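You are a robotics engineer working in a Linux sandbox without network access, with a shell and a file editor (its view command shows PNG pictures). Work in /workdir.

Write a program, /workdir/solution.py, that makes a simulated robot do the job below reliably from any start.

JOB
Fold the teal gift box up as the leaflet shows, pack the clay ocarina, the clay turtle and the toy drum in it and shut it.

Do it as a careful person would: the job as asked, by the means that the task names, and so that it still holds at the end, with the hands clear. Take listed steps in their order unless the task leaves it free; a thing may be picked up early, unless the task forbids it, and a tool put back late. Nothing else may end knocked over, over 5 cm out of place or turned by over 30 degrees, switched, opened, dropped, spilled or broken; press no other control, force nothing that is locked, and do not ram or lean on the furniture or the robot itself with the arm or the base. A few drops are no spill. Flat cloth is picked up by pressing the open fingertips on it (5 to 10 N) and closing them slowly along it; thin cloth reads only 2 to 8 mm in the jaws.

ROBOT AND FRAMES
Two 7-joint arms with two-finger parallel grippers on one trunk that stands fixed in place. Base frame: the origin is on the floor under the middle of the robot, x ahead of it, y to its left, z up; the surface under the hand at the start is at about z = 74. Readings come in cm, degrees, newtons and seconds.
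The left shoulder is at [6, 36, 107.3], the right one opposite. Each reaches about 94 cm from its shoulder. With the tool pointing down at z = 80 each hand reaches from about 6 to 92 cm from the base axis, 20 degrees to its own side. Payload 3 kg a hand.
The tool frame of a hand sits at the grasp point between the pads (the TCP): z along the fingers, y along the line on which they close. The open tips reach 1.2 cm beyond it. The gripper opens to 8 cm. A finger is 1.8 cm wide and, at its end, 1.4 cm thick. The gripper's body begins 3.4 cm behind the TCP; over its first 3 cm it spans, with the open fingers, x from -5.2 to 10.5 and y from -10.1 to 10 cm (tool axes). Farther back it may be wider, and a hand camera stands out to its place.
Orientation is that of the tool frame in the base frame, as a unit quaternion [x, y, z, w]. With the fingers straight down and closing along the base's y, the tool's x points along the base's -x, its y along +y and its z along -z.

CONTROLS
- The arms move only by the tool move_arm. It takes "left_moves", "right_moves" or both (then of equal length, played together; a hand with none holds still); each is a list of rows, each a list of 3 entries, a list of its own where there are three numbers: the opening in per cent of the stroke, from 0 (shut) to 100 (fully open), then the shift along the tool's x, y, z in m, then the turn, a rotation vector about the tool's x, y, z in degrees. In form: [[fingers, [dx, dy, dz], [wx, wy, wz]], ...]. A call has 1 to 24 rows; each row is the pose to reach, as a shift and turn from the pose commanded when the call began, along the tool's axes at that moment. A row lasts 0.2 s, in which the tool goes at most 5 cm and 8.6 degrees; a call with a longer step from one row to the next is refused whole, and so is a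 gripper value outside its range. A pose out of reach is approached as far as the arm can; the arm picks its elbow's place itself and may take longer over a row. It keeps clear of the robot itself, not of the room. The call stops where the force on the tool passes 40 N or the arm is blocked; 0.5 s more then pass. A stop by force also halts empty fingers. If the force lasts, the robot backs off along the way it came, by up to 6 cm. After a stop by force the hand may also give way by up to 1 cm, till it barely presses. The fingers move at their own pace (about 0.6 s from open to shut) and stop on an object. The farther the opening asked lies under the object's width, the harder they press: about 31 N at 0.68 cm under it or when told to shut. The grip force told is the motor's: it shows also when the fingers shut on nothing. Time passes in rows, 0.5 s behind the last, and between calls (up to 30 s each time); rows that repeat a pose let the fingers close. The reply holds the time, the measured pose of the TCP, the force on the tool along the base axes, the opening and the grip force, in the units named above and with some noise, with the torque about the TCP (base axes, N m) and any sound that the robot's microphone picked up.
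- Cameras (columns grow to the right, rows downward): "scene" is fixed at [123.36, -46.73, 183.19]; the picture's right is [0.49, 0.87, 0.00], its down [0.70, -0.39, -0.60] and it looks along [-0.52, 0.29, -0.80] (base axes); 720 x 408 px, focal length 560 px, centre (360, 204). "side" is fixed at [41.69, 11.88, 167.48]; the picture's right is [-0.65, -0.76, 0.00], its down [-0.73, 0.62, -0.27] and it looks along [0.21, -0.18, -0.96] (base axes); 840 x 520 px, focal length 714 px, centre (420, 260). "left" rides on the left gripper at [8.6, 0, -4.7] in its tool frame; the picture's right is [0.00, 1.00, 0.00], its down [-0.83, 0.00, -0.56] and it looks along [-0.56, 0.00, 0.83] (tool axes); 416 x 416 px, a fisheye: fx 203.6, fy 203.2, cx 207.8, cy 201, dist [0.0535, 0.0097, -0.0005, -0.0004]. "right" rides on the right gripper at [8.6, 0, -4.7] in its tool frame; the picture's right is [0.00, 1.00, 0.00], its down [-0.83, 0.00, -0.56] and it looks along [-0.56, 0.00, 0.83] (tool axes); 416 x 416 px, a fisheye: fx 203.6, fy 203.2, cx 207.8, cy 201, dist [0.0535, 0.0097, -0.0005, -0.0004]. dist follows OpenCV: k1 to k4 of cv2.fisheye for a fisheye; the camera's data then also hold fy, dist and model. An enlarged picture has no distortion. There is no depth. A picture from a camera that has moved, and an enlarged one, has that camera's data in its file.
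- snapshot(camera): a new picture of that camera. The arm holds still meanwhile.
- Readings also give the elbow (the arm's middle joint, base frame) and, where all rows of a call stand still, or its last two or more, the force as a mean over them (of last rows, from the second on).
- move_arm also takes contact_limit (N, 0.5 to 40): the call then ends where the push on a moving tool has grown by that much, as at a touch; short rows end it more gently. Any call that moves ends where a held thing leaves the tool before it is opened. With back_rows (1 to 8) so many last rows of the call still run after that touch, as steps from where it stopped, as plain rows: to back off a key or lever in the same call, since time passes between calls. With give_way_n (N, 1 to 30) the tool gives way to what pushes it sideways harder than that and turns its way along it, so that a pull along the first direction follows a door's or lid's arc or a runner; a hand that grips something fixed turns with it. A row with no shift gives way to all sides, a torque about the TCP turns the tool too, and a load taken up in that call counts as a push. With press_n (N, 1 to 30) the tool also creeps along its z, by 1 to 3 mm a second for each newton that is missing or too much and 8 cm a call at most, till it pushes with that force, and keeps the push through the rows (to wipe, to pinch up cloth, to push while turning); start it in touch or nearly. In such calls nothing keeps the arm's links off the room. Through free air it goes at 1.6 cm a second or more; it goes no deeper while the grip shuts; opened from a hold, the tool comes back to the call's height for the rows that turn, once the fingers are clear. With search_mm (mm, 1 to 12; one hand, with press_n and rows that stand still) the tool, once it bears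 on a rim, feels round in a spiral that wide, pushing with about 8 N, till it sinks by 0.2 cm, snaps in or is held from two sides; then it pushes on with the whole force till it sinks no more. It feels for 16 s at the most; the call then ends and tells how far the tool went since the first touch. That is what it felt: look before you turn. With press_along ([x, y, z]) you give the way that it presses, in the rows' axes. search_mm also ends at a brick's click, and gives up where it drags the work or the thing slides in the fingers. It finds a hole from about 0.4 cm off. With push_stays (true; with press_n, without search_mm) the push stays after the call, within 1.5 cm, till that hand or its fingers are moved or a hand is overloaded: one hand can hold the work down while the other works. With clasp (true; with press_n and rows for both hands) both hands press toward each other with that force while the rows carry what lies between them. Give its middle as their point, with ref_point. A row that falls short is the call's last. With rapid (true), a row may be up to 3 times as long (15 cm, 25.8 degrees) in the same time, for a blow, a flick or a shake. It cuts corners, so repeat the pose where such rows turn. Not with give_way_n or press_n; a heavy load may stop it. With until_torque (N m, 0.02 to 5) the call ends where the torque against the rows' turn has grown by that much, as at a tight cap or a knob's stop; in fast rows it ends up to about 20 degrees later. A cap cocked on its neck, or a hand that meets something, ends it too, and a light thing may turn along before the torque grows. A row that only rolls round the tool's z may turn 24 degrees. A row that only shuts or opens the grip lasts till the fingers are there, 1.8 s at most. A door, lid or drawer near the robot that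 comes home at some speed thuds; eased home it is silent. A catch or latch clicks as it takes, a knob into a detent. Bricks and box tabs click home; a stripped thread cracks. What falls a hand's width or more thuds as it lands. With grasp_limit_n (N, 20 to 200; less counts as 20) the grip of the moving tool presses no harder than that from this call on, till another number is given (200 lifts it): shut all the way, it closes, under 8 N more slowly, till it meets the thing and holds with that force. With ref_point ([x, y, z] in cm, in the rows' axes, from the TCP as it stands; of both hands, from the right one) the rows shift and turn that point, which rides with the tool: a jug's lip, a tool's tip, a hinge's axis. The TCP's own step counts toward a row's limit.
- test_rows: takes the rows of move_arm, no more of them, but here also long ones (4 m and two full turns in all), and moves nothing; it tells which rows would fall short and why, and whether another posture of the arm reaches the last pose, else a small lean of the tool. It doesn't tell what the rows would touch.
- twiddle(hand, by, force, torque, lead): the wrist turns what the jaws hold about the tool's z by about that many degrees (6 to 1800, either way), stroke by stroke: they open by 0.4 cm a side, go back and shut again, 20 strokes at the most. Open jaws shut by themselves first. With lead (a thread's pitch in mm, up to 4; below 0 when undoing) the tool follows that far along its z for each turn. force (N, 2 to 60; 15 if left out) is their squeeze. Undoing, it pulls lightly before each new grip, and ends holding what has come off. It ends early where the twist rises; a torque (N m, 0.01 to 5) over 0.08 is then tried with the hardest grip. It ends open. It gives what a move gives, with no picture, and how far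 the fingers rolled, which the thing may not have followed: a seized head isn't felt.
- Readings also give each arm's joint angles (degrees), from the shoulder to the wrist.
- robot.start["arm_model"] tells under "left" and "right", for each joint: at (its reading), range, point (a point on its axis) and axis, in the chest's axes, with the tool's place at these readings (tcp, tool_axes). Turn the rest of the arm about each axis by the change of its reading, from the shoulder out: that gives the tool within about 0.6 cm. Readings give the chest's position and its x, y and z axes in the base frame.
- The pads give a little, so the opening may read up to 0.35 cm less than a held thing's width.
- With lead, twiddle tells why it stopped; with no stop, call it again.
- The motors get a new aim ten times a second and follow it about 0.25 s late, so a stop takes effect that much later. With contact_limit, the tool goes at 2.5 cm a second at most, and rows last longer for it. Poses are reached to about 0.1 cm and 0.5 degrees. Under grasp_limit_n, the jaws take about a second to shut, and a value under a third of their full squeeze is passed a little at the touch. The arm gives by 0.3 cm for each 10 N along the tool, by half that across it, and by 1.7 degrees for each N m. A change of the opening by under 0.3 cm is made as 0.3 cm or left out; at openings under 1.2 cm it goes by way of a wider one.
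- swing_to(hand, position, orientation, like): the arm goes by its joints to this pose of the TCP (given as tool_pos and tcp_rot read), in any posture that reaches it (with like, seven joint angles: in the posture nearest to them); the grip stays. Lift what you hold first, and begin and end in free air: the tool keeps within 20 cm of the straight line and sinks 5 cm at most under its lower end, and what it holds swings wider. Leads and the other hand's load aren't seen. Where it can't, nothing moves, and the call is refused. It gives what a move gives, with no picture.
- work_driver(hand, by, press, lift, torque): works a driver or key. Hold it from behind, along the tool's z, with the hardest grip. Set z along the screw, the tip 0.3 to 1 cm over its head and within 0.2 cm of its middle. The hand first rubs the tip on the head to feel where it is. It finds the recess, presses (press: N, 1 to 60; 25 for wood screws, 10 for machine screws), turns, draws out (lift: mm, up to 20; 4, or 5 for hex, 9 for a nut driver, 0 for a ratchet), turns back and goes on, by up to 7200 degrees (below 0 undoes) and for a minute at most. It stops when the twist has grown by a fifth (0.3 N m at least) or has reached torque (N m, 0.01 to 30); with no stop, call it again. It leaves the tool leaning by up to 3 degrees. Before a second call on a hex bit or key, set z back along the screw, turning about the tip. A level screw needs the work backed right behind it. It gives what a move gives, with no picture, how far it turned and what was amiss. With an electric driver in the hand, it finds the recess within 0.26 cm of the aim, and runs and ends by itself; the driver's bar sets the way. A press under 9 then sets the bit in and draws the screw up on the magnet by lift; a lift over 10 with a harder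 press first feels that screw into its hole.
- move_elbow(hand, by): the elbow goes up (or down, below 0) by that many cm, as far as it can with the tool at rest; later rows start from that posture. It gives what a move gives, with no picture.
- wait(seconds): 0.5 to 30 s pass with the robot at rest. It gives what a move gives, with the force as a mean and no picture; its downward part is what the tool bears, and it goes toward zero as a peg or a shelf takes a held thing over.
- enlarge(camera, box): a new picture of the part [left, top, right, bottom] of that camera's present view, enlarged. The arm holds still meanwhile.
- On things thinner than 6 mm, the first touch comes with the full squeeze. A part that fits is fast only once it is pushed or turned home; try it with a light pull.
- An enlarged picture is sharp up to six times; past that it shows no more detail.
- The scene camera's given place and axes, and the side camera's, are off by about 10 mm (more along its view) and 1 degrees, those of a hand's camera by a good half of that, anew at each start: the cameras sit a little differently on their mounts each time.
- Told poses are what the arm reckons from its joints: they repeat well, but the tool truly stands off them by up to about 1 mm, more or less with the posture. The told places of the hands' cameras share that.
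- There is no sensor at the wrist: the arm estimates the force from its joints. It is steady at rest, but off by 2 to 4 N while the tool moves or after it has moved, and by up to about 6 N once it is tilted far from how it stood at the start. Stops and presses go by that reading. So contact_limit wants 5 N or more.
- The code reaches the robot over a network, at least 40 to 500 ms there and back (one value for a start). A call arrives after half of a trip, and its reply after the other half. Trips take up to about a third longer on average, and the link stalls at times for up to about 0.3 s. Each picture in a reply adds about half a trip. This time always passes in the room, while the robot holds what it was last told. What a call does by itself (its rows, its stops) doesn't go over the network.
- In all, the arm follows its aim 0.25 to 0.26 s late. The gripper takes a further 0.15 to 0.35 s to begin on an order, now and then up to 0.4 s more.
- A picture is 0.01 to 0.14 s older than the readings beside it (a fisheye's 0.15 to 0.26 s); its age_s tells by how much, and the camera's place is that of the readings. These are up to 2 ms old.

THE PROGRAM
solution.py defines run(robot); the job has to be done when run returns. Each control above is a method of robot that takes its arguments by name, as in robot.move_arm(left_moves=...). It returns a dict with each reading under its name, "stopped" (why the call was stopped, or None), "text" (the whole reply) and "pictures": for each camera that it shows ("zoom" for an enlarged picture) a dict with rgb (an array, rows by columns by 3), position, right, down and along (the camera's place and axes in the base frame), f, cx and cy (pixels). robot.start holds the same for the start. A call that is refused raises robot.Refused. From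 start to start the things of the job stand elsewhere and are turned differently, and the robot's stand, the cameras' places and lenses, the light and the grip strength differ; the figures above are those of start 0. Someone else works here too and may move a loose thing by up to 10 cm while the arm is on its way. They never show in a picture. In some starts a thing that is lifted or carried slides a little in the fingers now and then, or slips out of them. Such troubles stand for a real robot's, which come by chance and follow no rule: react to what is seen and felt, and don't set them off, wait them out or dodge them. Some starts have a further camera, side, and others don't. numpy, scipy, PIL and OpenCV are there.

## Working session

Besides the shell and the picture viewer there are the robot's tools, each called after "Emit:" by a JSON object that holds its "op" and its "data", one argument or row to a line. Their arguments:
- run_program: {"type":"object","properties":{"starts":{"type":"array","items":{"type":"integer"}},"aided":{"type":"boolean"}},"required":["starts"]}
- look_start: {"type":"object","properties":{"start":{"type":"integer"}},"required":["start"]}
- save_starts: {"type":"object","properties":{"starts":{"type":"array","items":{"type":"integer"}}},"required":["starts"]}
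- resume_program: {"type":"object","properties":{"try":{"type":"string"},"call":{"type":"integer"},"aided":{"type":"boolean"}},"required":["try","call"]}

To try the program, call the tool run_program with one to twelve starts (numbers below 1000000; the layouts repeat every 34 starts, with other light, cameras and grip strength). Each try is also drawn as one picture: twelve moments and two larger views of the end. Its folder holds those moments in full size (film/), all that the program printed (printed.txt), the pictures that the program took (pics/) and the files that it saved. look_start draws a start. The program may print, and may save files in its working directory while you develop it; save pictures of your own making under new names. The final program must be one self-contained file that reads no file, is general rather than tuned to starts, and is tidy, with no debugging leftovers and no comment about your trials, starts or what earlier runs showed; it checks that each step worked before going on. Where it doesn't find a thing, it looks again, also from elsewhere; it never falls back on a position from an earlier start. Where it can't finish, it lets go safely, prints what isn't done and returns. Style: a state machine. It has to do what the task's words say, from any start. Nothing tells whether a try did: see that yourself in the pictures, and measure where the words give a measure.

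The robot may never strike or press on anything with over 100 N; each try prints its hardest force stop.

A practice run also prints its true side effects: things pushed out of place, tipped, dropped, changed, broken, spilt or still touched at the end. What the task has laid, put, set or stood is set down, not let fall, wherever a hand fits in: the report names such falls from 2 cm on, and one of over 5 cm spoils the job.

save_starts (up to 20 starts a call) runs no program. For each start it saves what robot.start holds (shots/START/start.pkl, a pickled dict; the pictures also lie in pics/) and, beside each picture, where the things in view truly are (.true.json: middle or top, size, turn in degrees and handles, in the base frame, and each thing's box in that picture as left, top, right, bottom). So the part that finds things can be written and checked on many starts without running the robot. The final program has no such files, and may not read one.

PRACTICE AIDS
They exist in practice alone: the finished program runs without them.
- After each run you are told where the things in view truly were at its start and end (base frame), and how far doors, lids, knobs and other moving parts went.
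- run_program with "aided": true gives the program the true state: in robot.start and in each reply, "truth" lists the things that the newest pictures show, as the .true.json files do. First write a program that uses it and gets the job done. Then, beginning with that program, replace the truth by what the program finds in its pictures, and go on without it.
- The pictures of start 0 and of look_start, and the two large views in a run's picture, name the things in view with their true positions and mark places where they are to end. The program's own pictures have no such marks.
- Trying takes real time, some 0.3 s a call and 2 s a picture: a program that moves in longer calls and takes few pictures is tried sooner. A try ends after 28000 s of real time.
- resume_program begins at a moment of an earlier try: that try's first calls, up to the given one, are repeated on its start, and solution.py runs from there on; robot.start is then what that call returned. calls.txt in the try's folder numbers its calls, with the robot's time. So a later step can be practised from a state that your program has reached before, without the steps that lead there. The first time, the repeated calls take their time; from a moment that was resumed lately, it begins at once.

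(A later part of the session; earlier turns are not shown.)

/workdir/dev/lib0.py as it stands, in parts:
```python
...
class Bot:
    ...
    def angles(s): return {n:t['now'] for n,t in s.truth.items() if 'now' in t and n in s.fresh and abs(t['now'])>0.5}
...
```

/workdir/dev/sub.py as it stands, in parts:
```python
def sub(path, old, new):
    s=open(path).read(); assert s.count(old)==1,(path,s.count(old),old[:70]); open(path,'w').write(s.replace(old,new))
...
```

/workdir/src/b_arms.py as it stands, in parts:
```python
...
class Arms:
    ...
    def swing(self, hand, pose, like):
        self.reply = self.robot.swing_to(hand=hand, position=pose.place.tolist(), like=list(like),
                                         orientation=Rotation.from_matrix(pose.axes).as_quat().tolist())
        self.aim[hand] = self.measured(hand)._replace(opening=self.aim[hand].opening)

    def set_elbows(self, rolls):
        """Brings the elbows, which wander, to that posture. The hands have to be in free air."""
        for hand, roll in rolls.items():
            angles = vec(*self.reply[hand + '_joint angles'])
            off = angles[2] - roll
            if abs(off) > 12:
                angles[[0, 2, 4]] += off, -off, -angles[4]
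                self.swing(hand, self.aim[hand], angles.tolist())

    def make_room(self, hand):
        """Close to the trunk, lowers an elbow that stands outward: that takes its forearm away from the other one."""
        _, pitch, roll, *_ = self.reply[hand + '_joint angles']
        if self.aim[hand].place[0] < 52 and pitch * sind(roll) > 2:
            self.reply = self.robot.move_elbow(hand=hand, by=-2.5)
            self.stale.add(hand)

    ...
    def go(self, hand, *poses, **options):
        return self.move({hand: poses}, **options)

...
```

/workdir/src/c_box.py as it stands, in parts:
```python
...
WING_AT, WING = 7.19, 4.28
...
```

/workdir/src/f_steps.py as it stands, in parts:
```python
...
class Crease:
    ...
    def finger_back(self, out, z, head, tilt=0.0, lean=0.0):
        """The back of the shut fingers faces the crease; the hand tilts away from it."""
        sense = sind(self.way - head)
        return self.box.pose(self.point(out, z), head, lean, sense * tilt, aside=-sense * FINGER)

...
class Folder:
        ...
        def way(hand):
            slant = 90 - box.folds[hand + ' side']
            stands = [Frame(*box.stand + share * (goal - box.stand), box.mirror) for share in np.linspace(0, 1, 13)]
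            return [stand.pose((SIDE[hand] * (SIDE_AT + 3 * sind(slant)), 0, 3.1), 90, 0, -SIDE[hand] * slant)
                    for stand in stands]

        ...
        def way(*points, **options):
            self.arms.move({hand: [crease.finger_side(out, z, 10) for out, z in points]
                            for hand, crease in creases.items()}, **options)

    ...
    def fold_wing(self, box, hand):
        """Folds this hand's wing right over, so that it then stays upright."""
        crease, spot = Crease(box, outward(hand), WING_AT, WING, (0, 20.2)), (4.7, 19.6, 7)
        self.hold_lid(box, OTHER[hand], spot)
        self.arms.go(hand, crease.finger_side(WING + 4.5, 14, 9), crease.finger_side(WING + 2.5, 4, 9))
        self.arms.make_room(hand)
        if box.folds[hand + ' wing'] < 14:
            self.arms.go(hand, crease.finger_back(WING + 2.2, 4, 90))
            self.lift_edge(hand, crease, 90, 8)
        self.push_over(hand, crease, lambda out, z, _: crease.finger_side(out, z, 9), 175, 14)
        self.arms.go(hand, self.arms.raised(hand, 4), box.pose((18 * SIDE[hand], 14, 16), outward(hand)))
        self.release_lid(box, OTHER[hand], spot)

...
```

```bash
cd /workdir; cat dev/sub.py; PYTHONPATH=dev python3 - <<'E'
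from sub import *
sub(B,'''        """Brings the elbows, which wander, to that posture. The hands have to be in free air."""''',
'''        """Brings the elbows, which wander, to that posture, where there is a way. The hands have to be in free air."""''')
sub(B,'''                self.swing(hand, self.aim[hand], angles.tolist())
''','''                with suppress(self.robot.Refused):
                    self.swing(hand, self.aim[hand], angles.tolist())
''')
sub(F,'''            self.arms.go(hand, crease.finger_back(WING + 2.2, 4, 90))
''','''            self.arms.go(hand, crease.finger_back(WING + 2.2, 4, 90))
            self.arms.make_room(hand)
''')
E
cat src/a_head.py
```

```text
def sub(path, old, new):
    s=open(path).read(); assert s.count(old)==1,(path,s.count(old),old[:70]); open(path,'w').write(s.replace(old,new))
def cut(path, start, end, new):
    s=open(path).read(); a=s.index(start); b=s.index(end,a+1); open(path,'w').write(s[:a]+new+s[b:])
A,B,C,D,E,F,G=['/workdir/src/'+n+'.py' for n in 'a_head b_arms c_box d_eyes e_plan f_steps g_job'.split()]; H='/workdir/dev/hook.py'
"""Fold the teal gift box, pack three toys in it and shut it.

Lengths are in cm, angles in degrees. Box work is described in the box's own frame:
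U across the box toward the robot's left, Y from the front wall toward the lid, Z up from the table.
"""
import re
from collections import Counter, namedtuple
from functools import partial

import cv2
import numpy as np
from scipy.ndimage import binary_fill_holes, map_coordinates
from scipy.spatial.transform import Rotation

HANDS = ('left', 'right')
SIDE = {'left': 1, 'right': -1}
OTHER = {'left': 'right', 'right': 'left'}
TABLE = 74.0
LEAFLET_LEAN = 0.5      # the leaflet leans away to the left by at least this much for each cm of height


def vec(*values):
    return np.array(values, float)


def sind(angle):
    return np.sin(np.radians(angle))


def cosd(angle):
    return np.cos(np.radians(angle))


def unit(angle):
    return vec(cosd(angle), sind(angle))


def lack(have, want):
    return max(0.0, want - have)


def steps(start, end, size):
    """Values from just after start up to end, at most size apart."""
    return np.linspace(start, end, int(np.ceil(abs(end - start) / size - 1e-6)) + 1)[1:]


class Failed(Exception):
    """A step did not go as planned; the state machine looks again and decides."""
```

```bash
cd /workdir; PYTHONPATH=dev python3 - <<'E'
from sub import *
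sub(A,'''from collections import Counter, namedtuple
''','''from collections import Counter, namedtuple
from contextlib import suppress
''')
E
cat build.py; ls runs/113_start157 | head -20; sed -n 1,200p dev/hook.py | cut -c1-240 | tail -70
```

```text
#!/usr/bin/env python3
"""build.py final | dev [truth] [stop=STATE] [trouble=N] [ck=RUNDIR:CALL[:STOP],...] [fine=f,g] [x=file]"""
import sys,glob,base64,re
src=''.join(open(f).read() for f in sorted(glob.glob('/workdir/src/*.py')))
a=sys.argv[1:]; kv=dict(x.split('=') for x in a if '=' in x)
if a[0]=='dev':
    res=[]
    for ck in kv['ck'].split(',') if 'ck' in kv else []:
        d,c0,*stop=ck.split(':')
        t=float(re.search(r'STATE .* call %s t(\d+)'%c0,open('/workdir/runs/%s/log.txt'%d).read()).group(1))
        res.append((t,int(c0),stop[0].replace('_',' ') if stop else None,base64.b64encode(open('/workdir/runs/%s/ck%03d.pkl'%(d,int(c0)),'rb').read()).decode()))
    src+='\n\nUSE_TRUTH=%r; STOP_AT=%r; MAX_TROUBLE=%s; FINE=%r; RESUME=%r\n'%('truth' in a,kv.get('stop','').replace('_',' '),kv.get('trouble',0),kv.get('fine','').split(',') if 'fine' in kv else None,res)+open('/workdir/dev/hook.py').read()
if 'x' in kv: src+='\n'+open('/workdir/'+kv['x']).read()
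compile(src,'solution.py','exec'); open('/workdir/solution.py','w').write(src); print(len(src.splitlines()),'lines')
calls.txt
ck224.pkl
ck256.pkl
film
film.png
log.txt
look256.pkl
pics
printed.txt
solution.py
        st=pickle.loads(base64.b64decode(data)); state0=st['state']; job.mounts=st['mounts']; job.loose=st['loose']; job.box=Box(*st['stand'],st['folds'])
        job.toys={n:Toy(*t) for n,t in st['toys'].items()}; job.desk=Desk.__new__(Desk); job.desk.__dict__.update(st['desk']); job.arms.clicks=st['clicks']; job.arms.upset=st.get('upset',False)
    view0=job.view
    def view(hand,part=WIDE):
        r=spy.enlarge(camera=hand,box=part); p=r['pictures']['zoom']; v=View(hand,p,job.arms.measured(hand).axes); v.mount(job.mounts[hand])
        v.raw=dict(hand=hand,picture=p,axes=v.tool_axes,mount=job.mounts[hand],n=spy.n)
        if part!=WIDE or job.desk is None: pickle.dump(dict(v.raw,truth=dict(spy.T)),open('view%03d.pkl'%spy.n,'wb'))
        return v
    job.view=view
    match0=job.match
    def match(views):
        t=time.process_time(); b=match0(views); tb=spy.T.get('teal gift box'); tf=spy.folds()
        pickle.dump(dict(views=[v.raw for v in views],stand=job.box.stand,folds=job.box.folds,expected=job.expected,loose=job.loose,truth=dict(spy.T),true_folds=tf),open('look%03d.pkl'%spy.n,'wb'))
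        o='LOOK %d (%.1f %.1f %.1f) mis %.3f cpu %.1f'%(spy.n,*b.stand,misfit(views,b),time.process_time()-t)
        if tb: o+=' err %.2f %.2f %.1f'%(*b.local(tb['centre'])[:2],(b.stand[2]-tb['yaw']+180)%360-180)
        log(o,' '.join('%s=%.0f%s'%(SHORT[n],b.folds[n],'/%.0f'%tf[n] if n in tf else '') for n in job.loose))
        if USE_TRUTH and tb:
            good=np.abs(b.local(tb['centre'])[:2]).max()<0.35 and abs((b.stand[2]-tb['yaw']+180)%360-180)<1.3
            return Box(*(b.stand if good else (*tb['centre'][:2],tb['yaw'])),{**b.folds,**tf})
        return b
    job.match=match
    misfit0=misfit
    def misfit1(views,b):
        m=misfit0(views,b)
        if traceback.extract_stack()[-2].name=='shut': log('AJAR? %.0f %.3f'%(b.lid_slope(),m)); cv2.imwrite('ajar%03d.png'%spy.n,views[0].rgb[:,:,::-1].astype(np.uint8))
        return m
    globals()['misfit']=misfit1
    send0=job.arms._send
    def send(rows,lw,o):
        r=send0(rows,lw,o)
        for h,p in rows.items():
            a=job.arms.aim[h]; off=np.linalg.norm(a.place-p[-1].place); t=np.degrees(Rotation.from_matrix(a.axes.T@p[-1].axes).magnitude())
            if not o and (off>0.25 or t>0.5): log('     resync',h,'%.2f %.1f'%(off,t))
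        return r
    job.arms._send=send
    see0=job.see_toys
    def see(views):
        out=see0(views); log('TOYS',*['%s%s(%.1f %.1f)%s'%(n[-7:].split()[-1][:3],'' if n in out else '?',*job.box.local(t.place)[:2],'e%.1f'%np.linalg.norm(t.place[:2]-spy.T[n]['centre'][:2]) if n in spy.T else '') for n,t in job.toys.item
    job.see_toys=see
    def wrap(name):
        fn=getattr(job,name.replace(' ','_'))
        def state():
            log('STATE',name,'call',spy.n,'t%.0f'%spy.time)
            if job.desk: pickle.dump(dict(state=name,mounts=job.mounts,loose=job.loose,stand=job.box.stand,folds=job.box.folds,toys={n:tuple(t) for n,t in job.toys.items()},desk=job.desk.__dict__,clicks=job.arms.clicks),open('ck%03d.pkl'%sp
            nxt=fn()
            if name=='survey': log('DESK',job.desk.near,job.desk.right,job.box.stand,job.mounts,spy.T.get('teal gift box'))
            return 'done' if nxt==stop_at else nxt
        setattr(job,name.replace(' ','_'),state)
    for name in VISITS: wrap(name)
    if FINE:
        move0=job.arms.move
        def move(ways,step=4.5,turn=8.0,leeway=0.7,**o):
            if o or not any(f.name in FINE for f in traceback.extract_stack()[-3:]): return move0(ways,step,turn,leeway,**o)
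            rows=job.arms._rows(ways,step,turn,job.arms.aim); n=len(next(iter(rows.values())))
            for i in range(0,n,3): job.arms._send({h:p[i:i+3] for h,p in rows.items()},leeway,o)
            return False
        job.arms.move=move
    if MAX_TROUBLE:
        go0=job.let_go; count=[0]
        def let_go():
            go0(); count[0]+=1
            if count[0]>=MAX_TROUBLE:
                try: job.look()
                except Failed: pass
                raise StopIteration
        job.let_go=let_go
    try: job.run(state0)
    except StopIteration: log('STOPPED')
    except Exception: log(traceback.format_exc()); raise
    log('END t%.0f'%spy.time,' '.join('%s=%.0f'%(SHORT[n],a) for n,a in spy.folds().items()))
```

```bash
cd /workdir; ./build.py dev ck=113_start157:256:pack
```

```text
1834 lines
```

Emit:
{"op": "resume_program", "data": {
  "try": "113_start157",
  "call": 256,
  "aided": true
}}

```text
start 157: the program ran to its end; ended at 664 s after 57 calls; force stops 1, the hardest at 40 N; side effects: none; picture: runs/114_start157/film.png
truly, at the start (base frame, cm): teal gift box middle [59.7, -3.4, 74.1], turned 96.0 degrees; clay ocarina middle [77.4, 12.1, 75.1], turned -88.0 degrees; teal gift box inside top [59.6, -3.5, 74.3], turned 96.0 degrees; clay turtle middle [66.6, 15.2, 75.1], turned 84.0 degrees; toy drum middle [46.2, 11.9, 75.1], turned -163.0 degrees; teal gift box left side middle [60.8, -13.6, 74.1], turned to -0.0 degrees (shut 90.0, open 0.0); leaflet middle [68.9, 33.4, 87.3], turned -4.0 degrees; teal gift box left back ear middle [51.1, -14.6, 74.1], turned to 0.0 degrees (shut 90.0, open 0.0); teal gift box left front ear middle [70.5, -12.6, 74.1], turned to -0.0 degrees (shut 90.0, open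 0.0); teal gift box back wall middle [50.1, -4.4, 74.1], turned to -0.0 degrees (shut 90.0, open 0.0); teal gift box front wall middle [69.4, -2.4, 74.1], turned to -0.0 degrees (shut 90.0, open 0.0); teal gift box wall top middle [72.3, -2.1, 74.1], turned to -0.0 degrees (shut 90.0, open 0.0); teal gift box left lid wing middle [41.5, -14.5, 74.1], turned to 0.0 degrees (shut 90.0, open 0.0); teal gift box inner wall middle [75.1, -1.9, 74.1], turned to -0.0 degrees (shut 90.0, open 0.0); teal gift box right side middle [58.7, 6.7, 74.1], turned to -0.0 degrees (shut 90.0, open 0.0); teal gift box lid middle [40.9, -5.4, 74.1], turned to -0.0 degrees (shut 90.0, open 0.0)
truly, at the end (base frame, cm): teal gift box middle [61.2, -2.4, 74.1], turned 89.0 degrees; clay ocarina middle [77.4, 12.1, 75.1], turned -88.0 degrees; teal gift box inside top [61.0, -2.4, 74.3], turned 89.0 degrees; clay turtle middle [66.6, 15.2, 75.1], turned 84.0 degrees; toy drum middle [46.2, 11.9, 75.1], turned -163.0 degrees; teal gift box left lid wing middle [43.8, -9.2, 81.1], turned to 92.1 degrees (shut 90.0, open 0.0); teal gift box right lid wing middle [44.1, 5.1, 81.1], turned to 91.1 degrees (shut 90.0, open 0.0); teal gift box left back ear middle [53.9, -7.1, 76.7], turned to 82.5 degrees (shut 90.0, open 0.0); teal gift box right back ear middle [54.1, 2.6, 76.7], turned to 83.6 degrees (shut 90.0, open 0.0); teal gift box lid flap middle [36.8, -1.9, 84.1], turned to 46.3 degrees (shut 90.0, open 0.0); teal gift box right side middle [61.3, 5.3, 76.7], turned to 89.5 degrees (shut 90.0, open 0.0); teal gift box left side middle [61.0, -10.1, 76.7], turned to 89.1 degrees (shut 90.0, open 0.0); teal gift box lid middle [43.4, -2.1, 79.3], turned to -0.3 degrees (shut 90.0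, open 0.0); teal gift box back wall middle [51.7, -2.2, 75.3], turned to 25.9 degrees (shut 90.0, open 0.0); teal gift box wall top middle [68.0, -2.5, 79.3], turned to 88.2 degrees (shut 90.0, open 0.0); leaflet middle [68.9, 33.4, 87.3], turned -4.0 degrees
truly, parts that move: teal gift box left side turns from 90 (shut) to 0 (open) degrees: -0 at the start, -0 to 89.1 on the way, 89.1 at the end; teal gift box left back ear turns from 90 (shut) to 0 (open) degrees: 0 at the start, 0 to 82.9 on the way, 82.5 at the end; teal gift box left front ear turns from 90 (shut) to 0 (open) degrees: -0 at the start, -0 to -0 on the way, -0 at the end; teal gift box back wall turns from 90 (shut) to 0 (open) degrees: -0 at the start, -0 to 27.3 on the way, 25.9 at the end; teal gift box front wall turns from 90 (shut) to 0 (open) degrees: -0 at the start, -0 to -0 on the way, -0 at the end; teal gift box wall top turns from 90 (shut) to 0 (open) degrees: -0 at the start, -0 to 88.2 on the way, 88.2 at the end; teal gift box left lid wing turns from 90 (shut) to 0 (open) degrees: 0 at the start, 0 to 171.2 on the way, 92.1 at the end; teal gift box inner wall turns from 90 (shut) to 0 (open) degrees: -0 at the start, -0 to 91 on the way, 91 at the end
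Trouble with wings: stopped in row 4 (right hand): the force on the tool passed its limit at 40 N (the readings are from after the stop); the commanded pose is now the measured one
The box is folded, packed and shut.
```

```bash
cd /workdir; grep -v '^ *File\|^ *[~^]' runs/114_start157/log.txt | head -80 | cut -c1-900
```

```text
STATE wings call 256 t549
  257 t551 swing left [22.7, -2.1, 3.8, 127.0, 0.2, 55.2, -64.5] [-12.6, -2.7, 38.9, 126.9, 2.0, 55.3, -65.8] 
  258 t553 swing right [21.3, -6.2, 0.7, 131.9, 0.0, 54.1, -67.4] [-16.6, -7.8, 38.0, 131.7, 5.9, 54.4, -71.7] 
  259 t557 hold_lid/send  L(4.68 19.58 1.54|1 1 0|4.0) box -0.0 0.4 t21 iw=91
  260 t558 swing left elbow [10.7, 29.9, 26.4, 137.7, -14.3, 15.9, -42.8] [-6.4, 36.7, 40.0, 135.3, -41.5, 21.5, -23.3]  
  261 t559 hold/send  L(4.71 19.63 1.19|1 0 0|4.0) box -0.0 0.5 t23 
  262 t561 touch/send*  L(4.67 19.59 0.41|1 0 1|4.0) box -0.0 0.7 t26  q [1.7, 35.2, 31.4, 136.1, -49.4, 14.5, -15.1] [-16.5, -7.8, 37.9, 131.7, 5.8, 54.4, -71.7]
  263 t562 press/send  L(4.68 19.58 0.36|5 2 22|4.0) box -0.0 0.7 t26 
  264 t565 fold_wing/send  R(-14.87 20.23 3.87|0 -1 1|0.0) box -0.0 0.7 t26  q [2.2, 35.1, 31.0, 136.0, -49.6, 14.5, -14.8] [-0.2, 15.6, 27.0, 157.7, 13.9, 4.6, -77.0]
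  265 t567 swing right elbow [-0.2, 15.6, 27.0, 157.7, 13.9, 4.6, -77.0] [-31.2, 24.1, 43.9, 154.2, -50.2, 9.9, -29.4]  
  266 t570 fold_wing/send  R(-14.90 20.28 3.97|1 1 2|0.0) box -0.0 0.7 t26  q [2.1, 35.1, 31.0, 136.0, -49.6, 14.5, -14.8] [-2.4, 15.5, 24.5, 154.5, -29.6, 12.9, 51.6]
  267 t572 swing right elbow [-2.4, 15.5, 24.5, 154.5, -29.6, 12.9, 51.6] [-34.6, 25.8, 51.4, 150.8, -59.6, 23.3, 72.3]  
  268 t573 lift_edge/send  R(-13.82 20.28 1.49|0 -2 2|0.0) box -0.0 0.7 t26 
  269 t575 touch/send  R(-13.63 20.17 0.24|-0 -0 2|0.0) box -0.0 0.7 t26  q [2.2, 35.1, 31.0, 136.0, -49.6, 14.5, -14.8] [-24.3, 32.6, 41.4, 146.1, -69.3, 22.4, 81.1]
  270 t577 touch/send*  R(-13.70 20.15 -0.01|1 -1 1|0.0) box -0.0 0.7 t26  q [2.2, 35.1, 31.0, 136.0, -49.6, 14.5, -14.8] [-23.8, 33.0, 40.7, 145.8, -70.0, 22.2, 81.5]
  271 t578 lift_edge/send  R(-13.43 20.23 0.01|0 -1 1|0.0) box -0.0 0.7 t26 
FULL "time_s: 579.4\nleft_tool_pos: [41.51, 2.69, 75.63]\nleft_tcp_rot: [0.712, 0.7, -0.042, 0.043]\nleft_contact_force: [-1.8, 3.2, 6.5]\nleft_torque: [-0.02, -0.01, -0.04]\nleft_opening: 3.96\nleft_grasp_force: 0.1\nleft_joint angles: [2.1, 35.0, 31.1, 136.1, -49.4, 14.7, -14.9]\nleft_elbow: [29.69, 30.91, 129.1]\nright_tool_pos: [40.6, -15.36, 75.24]\nright_tcp_rot: [0.009, 1.0, 0.0, 0.0]\nright_contact_force: [1.2, 0.0, 1.3]\nright_torque: [-0.09, 0.22, -0.07]\nright_opening: 0.99\nright_grasp_force: 0.0\nright_joint angles: [-23.3, 33.2, 40.9, 145.6, -69.6, 22.5, 81.9]\nright_elbow: [28.79, -39.92, 130.3]\nright joints allow a turn about the tool's z of: [140.0, -290.0]\nchest position: [0.03, -0.02, 107.3]\nchest axes: [[1.0, 0.0, -0.0001], [0.0, 1.0, 0.0001], [0.0001, -0.0001, 1.0]]\nstops so far: 1, the hardest at 40 N\nstopped in row 4 (right hand): the force on the tool passed 
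  272 t579 touch/send*  R(-13.22 20.18 -0.01|0 -1 1|1.0) box 0.2 0.7 t26  q [2.1, 35.0, 31.1, 136.1, -49.4, 14.7, -14.9] [-23.3, 33.2, 40.9, 145.6, -69.6, 22.5, 81.9] stopped in row 4 (right hand): the force on the tool passed its limit at 40 N (the readings are from after the stop); the commanded pose is now the me
## Trouble with wings: stopped in row 4 (right hand): the force on the tool passed its limit at 40 N (the readings are from after the stop); the commanded pose is now the measured one
  273 t581 free/send  L(4.73 19.61 3.31|1 1 0|4.0) box 0.2 0.2 t17 
  274 t582 free/send  R(-13.19 20.16 2.94|1 -0 1|0.0) box 0.2 0.2 t15 
  275 t584 rise/send  L(7.88 19.65 16.41|2 1 1|4.0) R(-16.46 20.12 16.00|1 -2 -0|0.0) 
  276 t587 views_from/send  L(14.91 8.86 28.02|0 0 0|8.0) R(-14.96 8.87 28.04|2 -1 1|8.0) 
  277 t590 swing left [-70.7, 15.7, 100.3, 127.0, -18.4, 56.9, -50.9] [27.2, -2.3, -0.4, 127.2, -0.3, 55.3, -63.9] 
  278 t595 swing right [-69.4, 46.5, 102.5, 128.3, -47.7, 72.2, -32.2] [21.2, -6.3, 0.9, 131.9, 0.3, 54.3, -67.2] 
LOOK 280 (61.0 -2.3 88.8) mis 0.036 cpu 0.3 err 0.02 -0.11 -0.2 bw=25/27 l=1/-0 f=47/46 lw=94/91 rw=-0/1
TOYS oca(14.8 -16.2)e0.1 tur(17.2 -5.0)e0.5 dru(13.9 15.2)e0.1
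STATE wings call 280 t595
  281 t597 swing left [27.1, -2.3, -0.3, 127.2, -0.3, 55.3, -63.9] [-12.9, -3.1, 39.3, 127.4, 2.3, 54.9, -65.8] 
  282 t599 swing right [21.1, -6.3, 0.9, 132.0, 0.2, 54.3, -67.1] [-16.0, -8.0, 37.4, 131.8, 5.9, 54.7, -71.3] 
  283 t603 hold_lid/send  L(4.86 19.61 1.45|2 1 1|4.0) box 0.0 0.4 t21 
  284 t604 swing left elbow [10.5, 29.7, 26.3, 137.8, -14.8, 16.4, -42.5] [-7.2, 36.8, 40.3, 135.5, -41.7, 22.1, -23.5]  
  285 t605 hold/send  L(4.87 19.69 1.11|1 0 1|4.0) box 0.0 0.5 t23 
  286 t607 touch/send*  L(4.84 19.71 0.44|1 -0 1|4.0) box 0.0 0.7 t26  q [0.6, 35.1, 32.2, 136.4, -49.3, 15.3, -15.6] [-15.9, -8.0, 37.3, 131.8, 5.8, 54.7, -71.3]
  287 t608 press/send  L(4.84 19.68 0.36|4 5 23|3.9) box 0.0 0.7 t26 
  288 t611 fold_wing/send  R(-14.86 20.30 3.88|-0 -2 2|0.0) box 0.0 0.7 t26  q [1.4, 35.0, 31.4, 136.3, -49.9, 15.0, -14.9] [0.5, 15.5, 26.8, 157.7, 13.6, 4.5, -76.1]
  289 t613 swing right elbow [0.5, 15.5, 26.8, 157.7, 13.6, 4.5, -76.1] [-31.0, 24.1, 44.1, 154.1, -51.0, 10.1, -28.0]  
  290 t616 fold_wing/send  R(-14.90 20.30 4.00|-0 -1 2|0.0) box 0.0 0.7 t26  q [1.4, 35.0, 31.4, 136.3, -49.9, 15.0, -14.9] [-2.4, 15.6, 24.8, 154.5, -30.0, 13.0, 52.3]
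  291 t618 swing right elbow [-2.4, 15.6, 24.8, 154.5, -30.0, 13.0, 52.3] [-34.0, 25.6, 51.3, 150.9, -59.3, 23.1, 72.6]  
  292 t619 lift_edge/send  R(-13.82 20.29 1.52|1 -2 1|0.0) box 0.0 0.7 t26 
  293 t621 touch/send  R(-13.64 20.17 0.33|-1 -1 1|0.0) box 0.0 0.7 t26  q [1.4, 35.0, 31.4, 136.3, -49.9, 15.0, -14.9] [-23.8, 32.4, 41.3, 146.1, -68.9, 22.2, 81.3]
  294 t623 touch/send*  R(-13.64 20.22 -0.01|-1 -0 1|0.0) box 0.0 0.7 t26  q [1.4, 35.0, 31.4, 136.3, -49.9, 15.0, -14.9] [-24.3, 33.5, 41.6, 145.7, -70.7, 22.8, 82.5]
  295 t624 lift_edge/send  R(-13.53 20.21 0.00|-2 -0 1|0.0) box 0.0 0.7 t26 
  296 t626 touch/send*  R(-12.79 20.17 0.01|-1 -0 -0|0.0) box 0.0 0.7 t26  q [1.4, 35.0, 31.4, 136.3, -49.9, 15.0, -14.9] [-23.1, 34.0, 41.8, 144.9, -70.0, 23.5, 83.0]
  297 t627 lift_edge/send  R(-12.76 20.17 0.00|-8 0 1|0.0) box 0.0 0.7 t26 
  298 t628 lift_edge/send  R(-12.73 20.17 -0.01|-11 1 2|0.0) box 0.0 0.7 t26 
  299 t632 lift_edge/send  R(-11.44 20.16 2.67|-7 -3 4|0.0) box 0.0 0.7 t26 rw=45
  300 t633 lift_edge/send  R(-13.82 20.21 1.91|1 -1 0|0.0) box 0.0 0.7 t26 rw=19
  301 t637 push_over/send  R(-12.01 20.16 0.32|-0 -1 1|0.0) box 0.0 0.7 t26 
  302 t642 push_over/send  R(-5.49 20.18 2.10|-1 -1 4|0.0) box 0.0 0.7 t26 rw=143
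  303 t643 push_over/send  R(-5.32 20.16 1.87|-1 -2 4|0.0) box 0.0 0.7 t26 rw=148
  304 t646 push_over/send  R(-4.79 20.18 0.64|-1 -2 6|0.0) box 0.0 0.7 t26 rw=171
  305 t648 push_over/send  R(-8.85 20.21 3.14|-0 -2 2|0.0) box 0.0 0.7 t26 rw=92
  306 t650 fold_wing/send  R(-17.94 14.00 15.97|0 -1 2|0.0) box 0.0 0.7 t26  q [1.4, 35.0, 31.4, 136.3, -49.8, 15.0, -15.0] [-73.9, 35.1, 92.0, 145.4, -49.8, 48.5, -32.0]
  307 t653 release_lid/send  L(4.64 12.91 13.23|-1 0 -2|4.0) 
     resync left 0.82 0.0
  308 t654 rise/send  L(5.40 12.84 15.99|-0 0 -1|4.0) R(-18.64 13.88 18.78|0 -1 1|0.0) 
  309 t656 views_from/send  L(14.94 8.74 28.03|0 -0 1|8.0) R(-14.93 8.79 28.01|1 -1 1|8.0) 
  310 t660 swing left [-70.1, 13.9, 99.3, 126.4, -16.4, 57.4, -52.7] [22.8, -2.3, 3.7, 127.3, 0.0, 55.2, -64.7] 
  311 t664 swing right [-72.4, 36.4, 102.5, 129.0, -39.3, 66.3, -37.2] [21.8, -6.3, 0.5, 131.9, 0.2, 54.4, -66.7] 
LOOK 313 (61.1 -2.4 88.7) mis 0.037 cpu 0.2 err -0.00 -0.11 -0.3 bw=25/26 l=1/-0 f=47/46 lw=95/91 rw=93/92
TOYS oca(14.8 -16.0)e0.0 tur(17.2 -4.8)e0.6 dru(13.9 15.3)e0.1
STATE wings call 313 t664
## The box is folded, packed and shut.
END t664 lw=91 rw=92 rbe=82 lbe=84 f=46 rs=89 ls=90 l=-0 bw=26 wt=88 iw=91
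```

View /workdir/runs/114_start157/film.png

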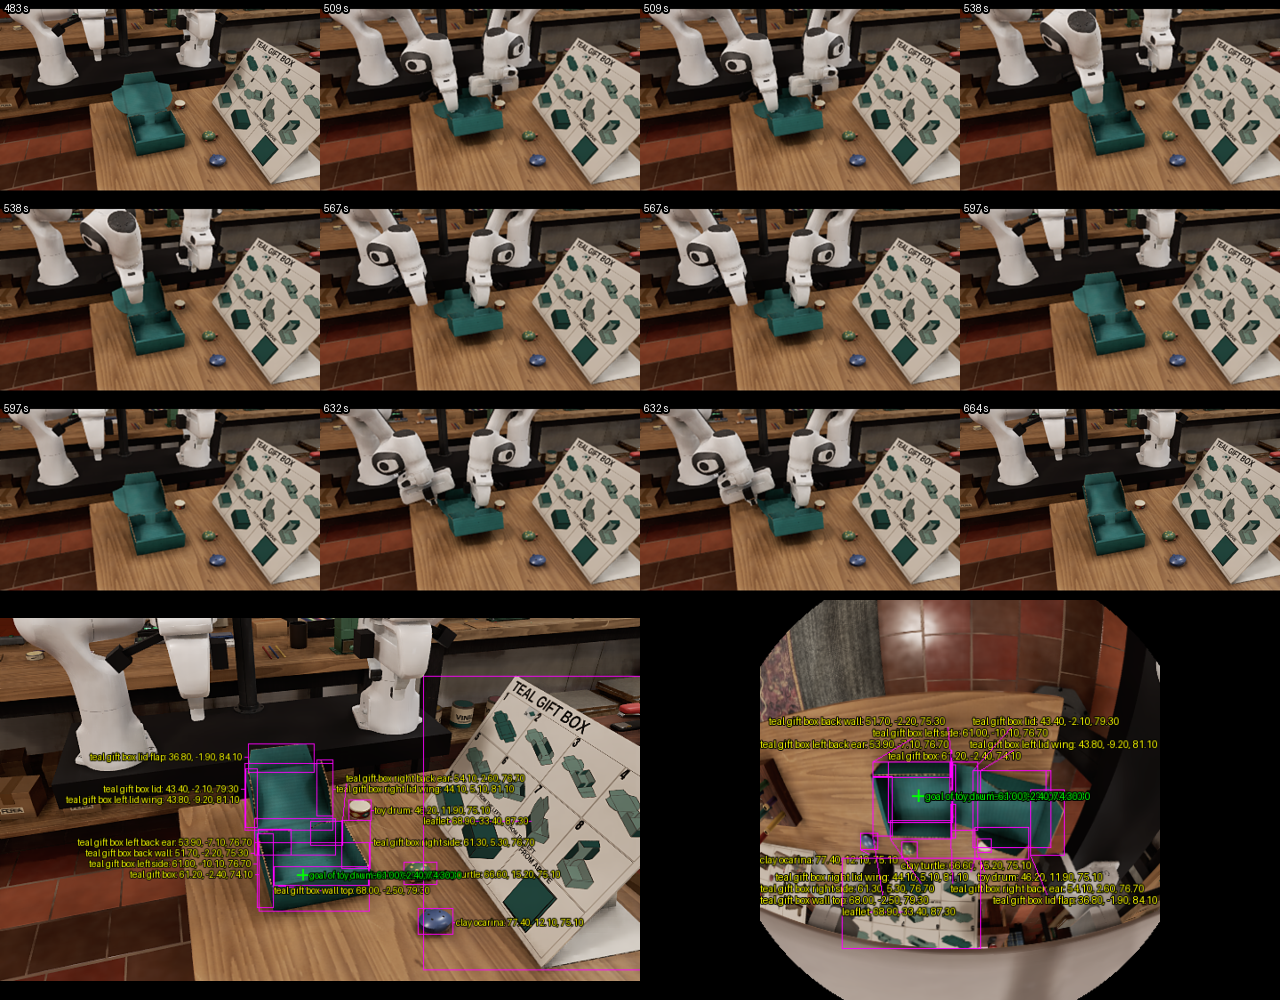

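```bash
cd /workdir; PYTHONPATH=dev python3 - <<'E'
from sub import *
sub(F,'''            self.arms.go(hand, crease.finger_back(WING + 2.2, 4, 90))
            self.arms.make_room(hand)
''','''            self.arms.go(hand, crease.finger_back(WING + 2.2, 4, 90))
''')
E
./build.py final; awk 'length>125{print FILENAME": "FNR": "length}' solution.py; cp solution.py dev/final_v3.py; diff dev/final_v2.py dev/final_v3.py; python3 -m pyflakes solution.py 2>&1 | head
```

```text
1702 lines
7a8
> from contextlib import suppress
37a39,42
> def lack(have, want):
>     return max(0.0, want - have)
> 
> 
60a66
> ELBOW_IN = {'left': -26.0}                      # the same, for an elbow that keeps off the leaflet's top
95a102,107
> def within_reach(hand, pose):
>     """That pose, drawn toward the shoulder as far as need be."""
>     toward = SHOULDER[hand] - pose.place
>     return pose._replace(place=pose.place + lack(REACH, stretch(hand, pose)) * toward / np.linalg.norm(toward))
> 
> 
191c203
<     def _send(self, rows, options):
---
>     def _send(self, rows, leeway, options):
213c225
<                 if short and not stop and off > 0.7:
---
>                 if short and not stop and off > leeway:
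225c237
<             return any(rest.values()) and self.move(rest, 4.9, 8.5, **options)
---
>             return any(rest.values()) and self.move(rest, 4.9, 8.5, leeway, **options)
228,229c240,241
<     def move(self, ways, step=4.5, turn=8.0, **options):
<         """Plays equally long lists of poses together. Tells whether a touch ended the move."""
---
>     def move(self, ways, step=4.5, turn=8.0, leeway=0.7, **options):
>         """Plays equally long lists of poses together; they may fall short by leeway. Tells whether a touch ended that."""
232,233c244,245
<             return self._send(rows, options)
<         if self._send({hand: poses[:24] for hand, poses in rows.items()}, options):
---
>             return self._send(rows, leeway, options)
>         if self._send({hand: poses[:24] for hand, poses in rows.items()}, leeway, options):
235c247
<         return self.move({hand: poses[24:] for hand, poses in rows.items()}, 4.9, 8.5, **options)
---
>         return self.move({hand: poses[24:] for hand, poses in rows.items()}, 4.9, 8.5, leeway, **options)
243,244c255,256
<         """Brings the elbows, which wander, to that posture. The hands have to be in free air."""
<         for hand in HANDS:
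---
>         """Brings the elbows, which wander, to that posture, where there is a way. The hands have to be in free air."""
>         for hand, roll in rolls.items():
246c258
<             off = angles[2] - rolls[hand]
---
>             off = angles[2] - roll
249,253c261,262
<                 self.swing(hand, self.aim[hand], angles.tolist())
< 
<     def move_elbow(self, hand, by):
<         self.reply = self.robot.move_elbow(hand=hand, by=by)
<         self.stale.add(hand)
---
>                 with suppress(self.robot.Refused):
>                     self.swing(hand, self.aim[hand], angles.tolist())
259c268,269
<             self.move_elbow(hand, -2.5)
---
>             self.reply = self.robot.move_elbow(hand=hand, by=-2.5)
>             self.stale.add(hand)
659c669
< def tray_holder(box, hand):
---
> def tray_holder(box, hand, y=-3.5):
661c671
<     return box.pose((SIDE_AT * SIDE[hand], -3.5, WALL + 0.45), 270, 20, 0, 8, aside=-4.62 * SIDE[hand])
---
>     return box.pose((SIDE_AT * SIDE[hand], y, WALL + 0.45), 270, 20, 0, 8, aside=-4.62 * SIDE[hand])
684,687d693
< def lack(have, want):
<     return max(0.0, want - have)
< 
< 
1190a1197,1203
>     def level_tray(self, box):
>         """Brings the tray down when the box has tipped back onto its lid."""
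>         hand = roles(box)[0]
>         pose = tray_holder(box, hand, 1)
>         self.arms.go(hand, over(pose, 16))
>         self.arms.touch(hand, lifted(pose, 0.8), step=0.5)
> 
1237c1250
<                         for angle in steps(back, 92, 2)])
---
>                         for angle in steps(back, 92, 2)], leeway=4)     # the hands come very close at the top
1349c1362
<             arms.move({hand: [arms.shifted(hand, height * vec(0, 0.25 * SIDE[hand], 1))]
---
>             arms.move({hand: [within_reach(hand, arms.shifted(hand, height * vec(0, 0.25 * SIDE[hand], 1)))]
1354c1367
<         self.arms.move({hand: [pose] * 3 for hand, pose in poses.items()})
---
>         self.arms.move({hand: [within_reach(hand, pose)] * 3 for hand, pose in poses.items()})
1535a1549,1552
>             if self.box.lid_slope() < 12:
>                 self.expected = {'back wall': 27, 'lid': 0}
>                 self.folder.level_tray(self.box)
>                 self.look()
1577,1578c1594,1595
<         if hand == 'left':      # its forearm has to pass over the leaflet
<             arms.move_elbow(hand, 12)
---
>         if hand in ELBOW_IN:
>             arms.set_elbows(ELBOW_IN)
1602,1604c1619,1621
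<         rolling = 2.4 * start.axes[2, 0]    # a toy that was taken at a slant lands tilted and rolls back
<         goal = Pose(goal.place + rolling * goal.axes[:, 0], goal.axes, 0.0)
<         for height in np.arange(7.5, 18, 1.5):
---
>         slant = start.axes[2, 0]    # a toy that was taken at a slant hangs lower, and rolls back as it lands
>         goal, hang = Pose(goal.place + 2.4 * slant * goal.axes[:, 0], goal.axes, 0.0), 3 * abs(slant)
>         for height in np.arange(7.5, 18, 1.5) + hang:
1610c1627
<         for poses, step in ((way, 2.5), ([lifted(goal, 1.5)], 1.5)):
---
>         for poses, step in ((way, 2.5), ([lifted(goal, 1.5 + hang)], 1.5)):
1653,1656c1670,1675
<             try:
<                 action()
<             except (Failed, self.robot.Refused) as error:
<                 print('While letting go:', error)
---
>             for _ in range(2):
>                 try:
>                     action()
>                     break
>                 except (Failed, self.robot.Refused) as error:
>                     print('While letting go:', error)
python3.13: No module named pyflakes
```

Emit:
{"op": "run_program", "data": {
  "starts": [186,190,192,196,180,191,170,176,185,194,195,197]
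}}

```text
start 186: the program ran to its end; ended at 865 s after 412 calls; force stops 0; side effects: none; picture: runs/115_start186/film.png
truly, at the start (base frame, cm): teal gift box middle [50.6, -23.1, 74.1], turned 113.0 degrees; clay ocarina middle [37.1, -7.8, 75.1], turned -92.0 degrees; teal gift box inside top [50.4, -23.1, 74.3], turned 113.0 degrees; clay turtle middle [64.5, 0.2, 75.1], turned -125.0 degrees; toy drum middle [72.4, -2.3, 75.1], turned -1.0 degrees; leaflet middle [50.8, 18.4, 87.3], turned -6.0 degrees; teal gift box left back ear middle [45.6, -36.2, 74.1], turned to 0.0 degrees (shut 90.0, open 0.0); teal gift box left lid wing middle [36.4, -39.0, 74.1], turned to 0.0 degrees (shut 90.0, open 0.0); teal gift box back wall middle [41.6, -26.9, 74.1], turned to -0.0 degrees (shut 90.0, open 0.0); teal gift box lid middle [33.1, -30.4, 74.1], turned to -0.0 degrees (shut 90.0, open 0.0); teal gift box left side middle [54.6, -32.5, 74.1], turned to -0.0 degrees (shut 90.0, open 0.0); teal gift box lid flap middle [25.1, -33.8, 74.1], turned to 0.0 degrees (shut 90.0, open 0.0); teal gift box right back ear middle [37.7, -17.4, 74.1], turned to 0.0 degrees (shut 90.0, open 0.0); teal gift box right lid wing middle [29.3, -22.2, 74.1], turned to 0.0 degrees (shut 90.0, open 0.0); teal gift box right front ear middle [55.6, -9.9, 74.1], turned to -0.0 degrees (shut 90.0, open 0.0); teal gift box right side middle [46.6, -13.6, 74.1], turned to -0.0 degrees (shut 90.0, open 0.0)
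truly, at the end (base frame, cm): teal gift box middle [57.1, -7.3, 74.1], turned 89.0 degrees; clay ocarina middle [55.5, -10.3, 75.4], turned 91.0 degrees; teal gift box inside top [56.9, -7.3, 74.3], turned 89.0 degrees; clay turtle middle [55.6, -3.7, 75.4], turned 85.0 degrees; toy drum middle [60.2, -7.3, 75.4], turned 46.0 degrees; leaflet middle [50.8, 18.4, 87.3], turned -6.0 degrees; teal gift box right lid wing middle [56.7, -0.1, 77.0], turned to 91.0 degrees (shut 90.0, open 0.0); teal gift box left lid wing middle [56.5, -14.4, 77.0], turned to 91.3 degrees (shut 90.0, open 0.0); teal gift box right side middle [57.1, 0.4, 76.7], turned to 89.7 degrees (shut 90.0, open 0.0); teal gift box left side middle [57.0, -14.9, 76.7], turned to 91.1 degrees (shut 90.0, open 0.0); teal gift box lid middle [56.4, -7.2, 79.0], turned to 94.6 degrees (shut 90.0, open 0.0); teal gift box right back ear middle [50.3, -2.4, 76.7], turned to 89.7 degrees (shut 90.0, open 0.0); teal gift box wall top middle [63.9, -7.3, 79.3], turned to 84.6 degrees (shut 90.0, open 0.0); teal gift box left back ear middle [50.2, -11.9, 76.6], turned to 89.5 degrees (shut 90.0, open 0.0); teal gift box right front ear middle [63.9, -2.6, 76.7], turned to 89.6 degrees (shut 90.0, open 0.0); teal gift box left front ear middle [63.9, -12.0, 76.6], turned to 89.6 degrees (shut 90.0, open 0.0)
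truly, parts that move: teal gift box left back ear turns from 90 (shut) to 0 (open) degrees: 0 at the start, -62.4 to 165.9 on the way, 89.5 at the end; teal gift box left lid wing turns from 90 (shut) to 0 (open) degrees: 0 at the start, 0 to 171.6 on the way, 91.3 at the end; teal gift box back wall turns from 90 (shut) to 0 (open) degrees: -0 at the start, -1 to 90.5 on the way, 87.7 at the end; teal gift box lid turns from 90 (shut) to 0 (open) degrees: -0 at the start, -0.6 to 94.6 on the way, 94.6 at the end; teal gift box left side turns from 90 (shut) to 0 (open) degrees: -0 at the start, -0 to 156.5 on the way, 91.1 at the end; teal gift box lid flap turns from 90 (shut) to 0 (open) degrees: 0 at the start, 0 to 111 on the way, 85.1 at the end; teal gift box right back ear turns from 90 (shut) to 0 (open) degrees: 0 at the start, -38.4 to 162.2 on the way, 89.7 at the end; teal gift box right lid wing turns from 90 (shut) to 0 (open) degrees: 0 at the start, 0 to 171.2 on the way, 91 at the end
The box is folded, packed and shut.

start 190: the program ran to its end; ended at 866 s after 373 calls; force stops 0; side effects: none; picture: runs/115_start190/film.png
truly, at the start (base frame, cm): teal gift box middle [67.9, -8.4, 74.1], turned 81.0 degrees; clay ocarina middle [89.1, 12.5, 75.1], turned 118.0 degrees; teal gift box inside top [67.7, -8.4, 74.3], turned 81.0 degrees; clay turtle middle [66.8, 12.0, 75.1], turned -58.0 degrees; toy drum middle [51.6, 13.0, 75.1], turned 153.0 degrees; leaflet middle [62.4, 29.2, 87.3], turned -4.0 degrees; teal gift box left lid wing middle [47.5, -14.5, 74.1], turned to 0.0 degrees (shut 90.0, open 0.0); teal gift box left back ear middle [56.8, -17.1, 74.1], turned to 0.0 degrees (shut 90.0, open 0.0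); teal gift box lid middle [49.2, -5.6, 74.1], turned to 0.0 degrees (shut 90.0, open 0.0); teal gift box back wall middle [58.3, -7.0, 74.1], turned to -0.0 degrees (shut 90.0, open 0.0); teal gift box left side middle [66.3, -18.5, 74.1], turned to -0.0 degrees (shut 90.0, open 0.0); teal gift box lid flap middle [40.5, -4.2, 74.1], turned to 0.0 degrees (shut 90.0, open 0.0); teal gift box right lid wing middle [50.2, 3.5, 74.1], turned to 0.0 degrees (shut 90.0, open 0.0); teal gift box right back ear middle [59.9, 3.1, 74.1], turned to 0.0 degrees (shut 90.0, open 0.0); teal gift box left front ear middle [76.0, -20.0, 74.1], turned to -0.0 degrees (shut 90.0, open 0.0); teal gift box right side middle [69.4, 1.7, 74.1], turned to -0.0 degrees (shut 90.0, open 0.0)
truly, at the end (base frame, cm): teal gift box middle [59.5, -2.4, 74.1], turned 89.0 degrees; clay ocarina middle [58.0, -4.8, 75.4], turned -179.0 degrees; teal gift box inside top [59.3, -2.4, 74.3], turned 89.0 degrees; clay turtle middle [58.1, 0.5, 75.4], turned 88.0 degrees; toy drum middle [62.4, -2.1, 75.4], turned -136.0 degrees; leaflet middle [62.4, 29.2, 87.3], turned -4.0 degrees; teal gift box right lid wing middle [59.1, 4.7, 77.1], turned to 91.2 degrees (shut 90.0, open 0.0); teal gift box left lid wing middle [59.0, -9.6, 77.1], turned to 91.2 degrees (shut 90.0, open 0.0); teal gift box right side middle [59.6, 5.2, 76.7], turned to 89.9 degrees (shut 90.0, open 0.0); teal gift box left side middle [59.4, -10.1, 76.7], turned to 90.2 degrees (shut 90.0, open 0.0); teal gift box lid middle [58.8, -2.4, 79.0], turned to 94.2 degrees (shut 90.0, open 0.0); teal gift box right back ear middle [52.7, 2.5, 76.7], turned to 89.5 degrees (shut 90.0, open 0.0); teal gift box wall top middle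 [66.4, -2.5, 79.3], turned to 85.1 degrees (shut 90.0, open 0.0); teal gift box left back ear middle [52.6, -7.1, 76.7], turned to 89.5 degrees (shut 90.0, open 0.0); teal gift box left front ear middle [66.3, -7.2, 76.7], turned to 89.6 degrees (shut 90.0, open 0.0); teal gift box right front ear middle [66.4, 2.2, 76.7], turned to 89.6 degrees (shut 90.0, open 0.0)
truly, parts that move: teal gift box left lid wing turns from 90 (shut) to 0 (open) degrees: 0 at the start, 0 to 170.9 on the way, 91.2 at the end; teal gift box left back ear turns from 90 (shut) to 0 (open) degrees: 0 at the start, -46.4 to 161.4 on the way, 89.5 at the end; teal gift box lid turns from 90 (shut) to 0 (open) degrees: 0 at the start, -0.7 to 94.2 on the way, 94.2 at the end; teal gift box back wall turns from 90 (shut) to 0 (open) degrees: -0 at the start, -0.1 to 90.5 on the way, 86.5 at the end; teal gift box left side turns from 90 (shut) to 0 (open) degrees: -0 at the start, -0 to 152.2 on the way, 90.2 at the end; teal gift box lid flap turns from 90 (shut) to 0 (open) degrees: 0 at the start, -0.1 to 108 on the way, 85.5 at the end; teal gift box right lid wing turns from 90 (shut) to 0 (open) degrees: 0 at the start, 0 to 171.1 on the way, 91.2 at the end; teal gift box right back ear turns from 90 (shut) to 0 (open) degrees: 0 at the start, -32 to 160.6 on the way, 89.5 at the end
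The box is folded, packed and shut.

start 192: the program ran to its end; ended at 827 s after 411 calls; force stops 0; side effects: none; picture: runs/115_start192/film.png
truly, at the start (base frame, cm): teal gift box middle [69.8, -14.3, 74.1], turned 92.0 degrees; clay ocarina middle [83.7, 5.3, 75.1], turned 147.0 degrees; teal gift box inside top [69.7, -14.3, 74.3], turned 92.0 degrees; clay turtle middle [61.6, 4.7, 75.1], turned 1.0 degrees; toy drum middle [44.4, 2.0, 75.1], turned 168.0 degrees; leaflet middle [55.9, 23.6, 87.3], turned -2.0 degrees; teal gift box left back ear middle [60.4, -24.8, 74.1], turned to 0.0 degrees (shut 90.0, open 0.0); teal gift box left side middle [70.1, -24.5, 74.1], turned to -0.0 degrees (shut 90.0, open 0.0); teal gift box left lid wing middle [50.8, -24.0, 74.1], turned to 0.0 degrees (shut 90.0, open 0.0); teal gift box back wall middle [60.1, -14.6, 74.1], turned to -0.0 degrees (shut 90.0, open 0.0); teal gift box left front ear middle [79.8, -24.3, 74.1], turned to -0.0 degrees (shut 90.0, open 0.0); teal gift box lid middle [50.9, -14.8, 74.1], turned to 0.0 degrees (shut 90.0, open 0.0); teal gift box right back ear middle [59.9, -4.4, 74.1], turned to 0.0 degrees (shut 90.0, open 0.0); teal gift box right side middle [69.6, -4.1, 74.1], turned to -0.0 degrees (shut 90.0, open 0.0); teal gift box front wall middle [79.6, -14.1, 74.1], turned to -0.0 degrees (shut 90.0, open 0.0); teal gift box wall top middle [82.4, -14.0, 74.1], turned to -0.0 degrees (shut 90.0, open 0.0)
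truly, at the end (base frame, cm): teal gift box middle [56.9, -7.2, 74.1], turned 89.0 degrees; clay ocarina middle [55.3, -10.5, 75.4], turned -121.0 degrees; teal gift box inside top [56.7, -7.2, 74.3], turned 89.0 degrees; clay turtle middle [55.3, -4.8, 75.4], turned -90.0 degrees; toy drum middle [60.2, -6.4, 75.4], turned -46.0 degrees; leaflet middle [55.9, 23.6, 87.3], turned -2.0 degrees; teal gift box right lid wing middle [56.4, 0.0, 77.0], turned to 91.0 degrees (shut 90.0, open 0.0); teal gift box right side middle [56.9, 0.4, 76.7], turned to 89.9 degrees (shut 90.0, open 0.0); teal gift box left lid wing middle [56.3, -14.4, 77.0], turned to 91.6 degrees (shut 90.0, open 0.0); teal gift box left side middle [56.8, -14.9, 76.7], turned to 90.1 degrees (shut 90.0, open 0.0); teal gift box lid middle [56.2, -7.2, 78.9], turned to 95.1 degrees (shut 90.0, open 0.0); teal gift box right back ear middle [50.1, -2.3, 76.7], turned to 89.5 degrees (shut 90.0, open 0.0); teal gift box wall top middle [63.7, -7.3, 79.3], turned to 86.1 degrees (shut 90.0, open 0.0); teal gift box left back ear middle [50.0, -11.9, 76.7], turned to 89.5 degrees (shut 90.0, open 0.0); teal gift box right front ear middle [63.7, -2.6, 76.7], turned to 89.6 degrees (shut 90.0, open 0.0); teal gift box left front ear middle [63.6, -12.0, 76.7], turned to 89.6 degrees (shut 90.0, open 0.0)
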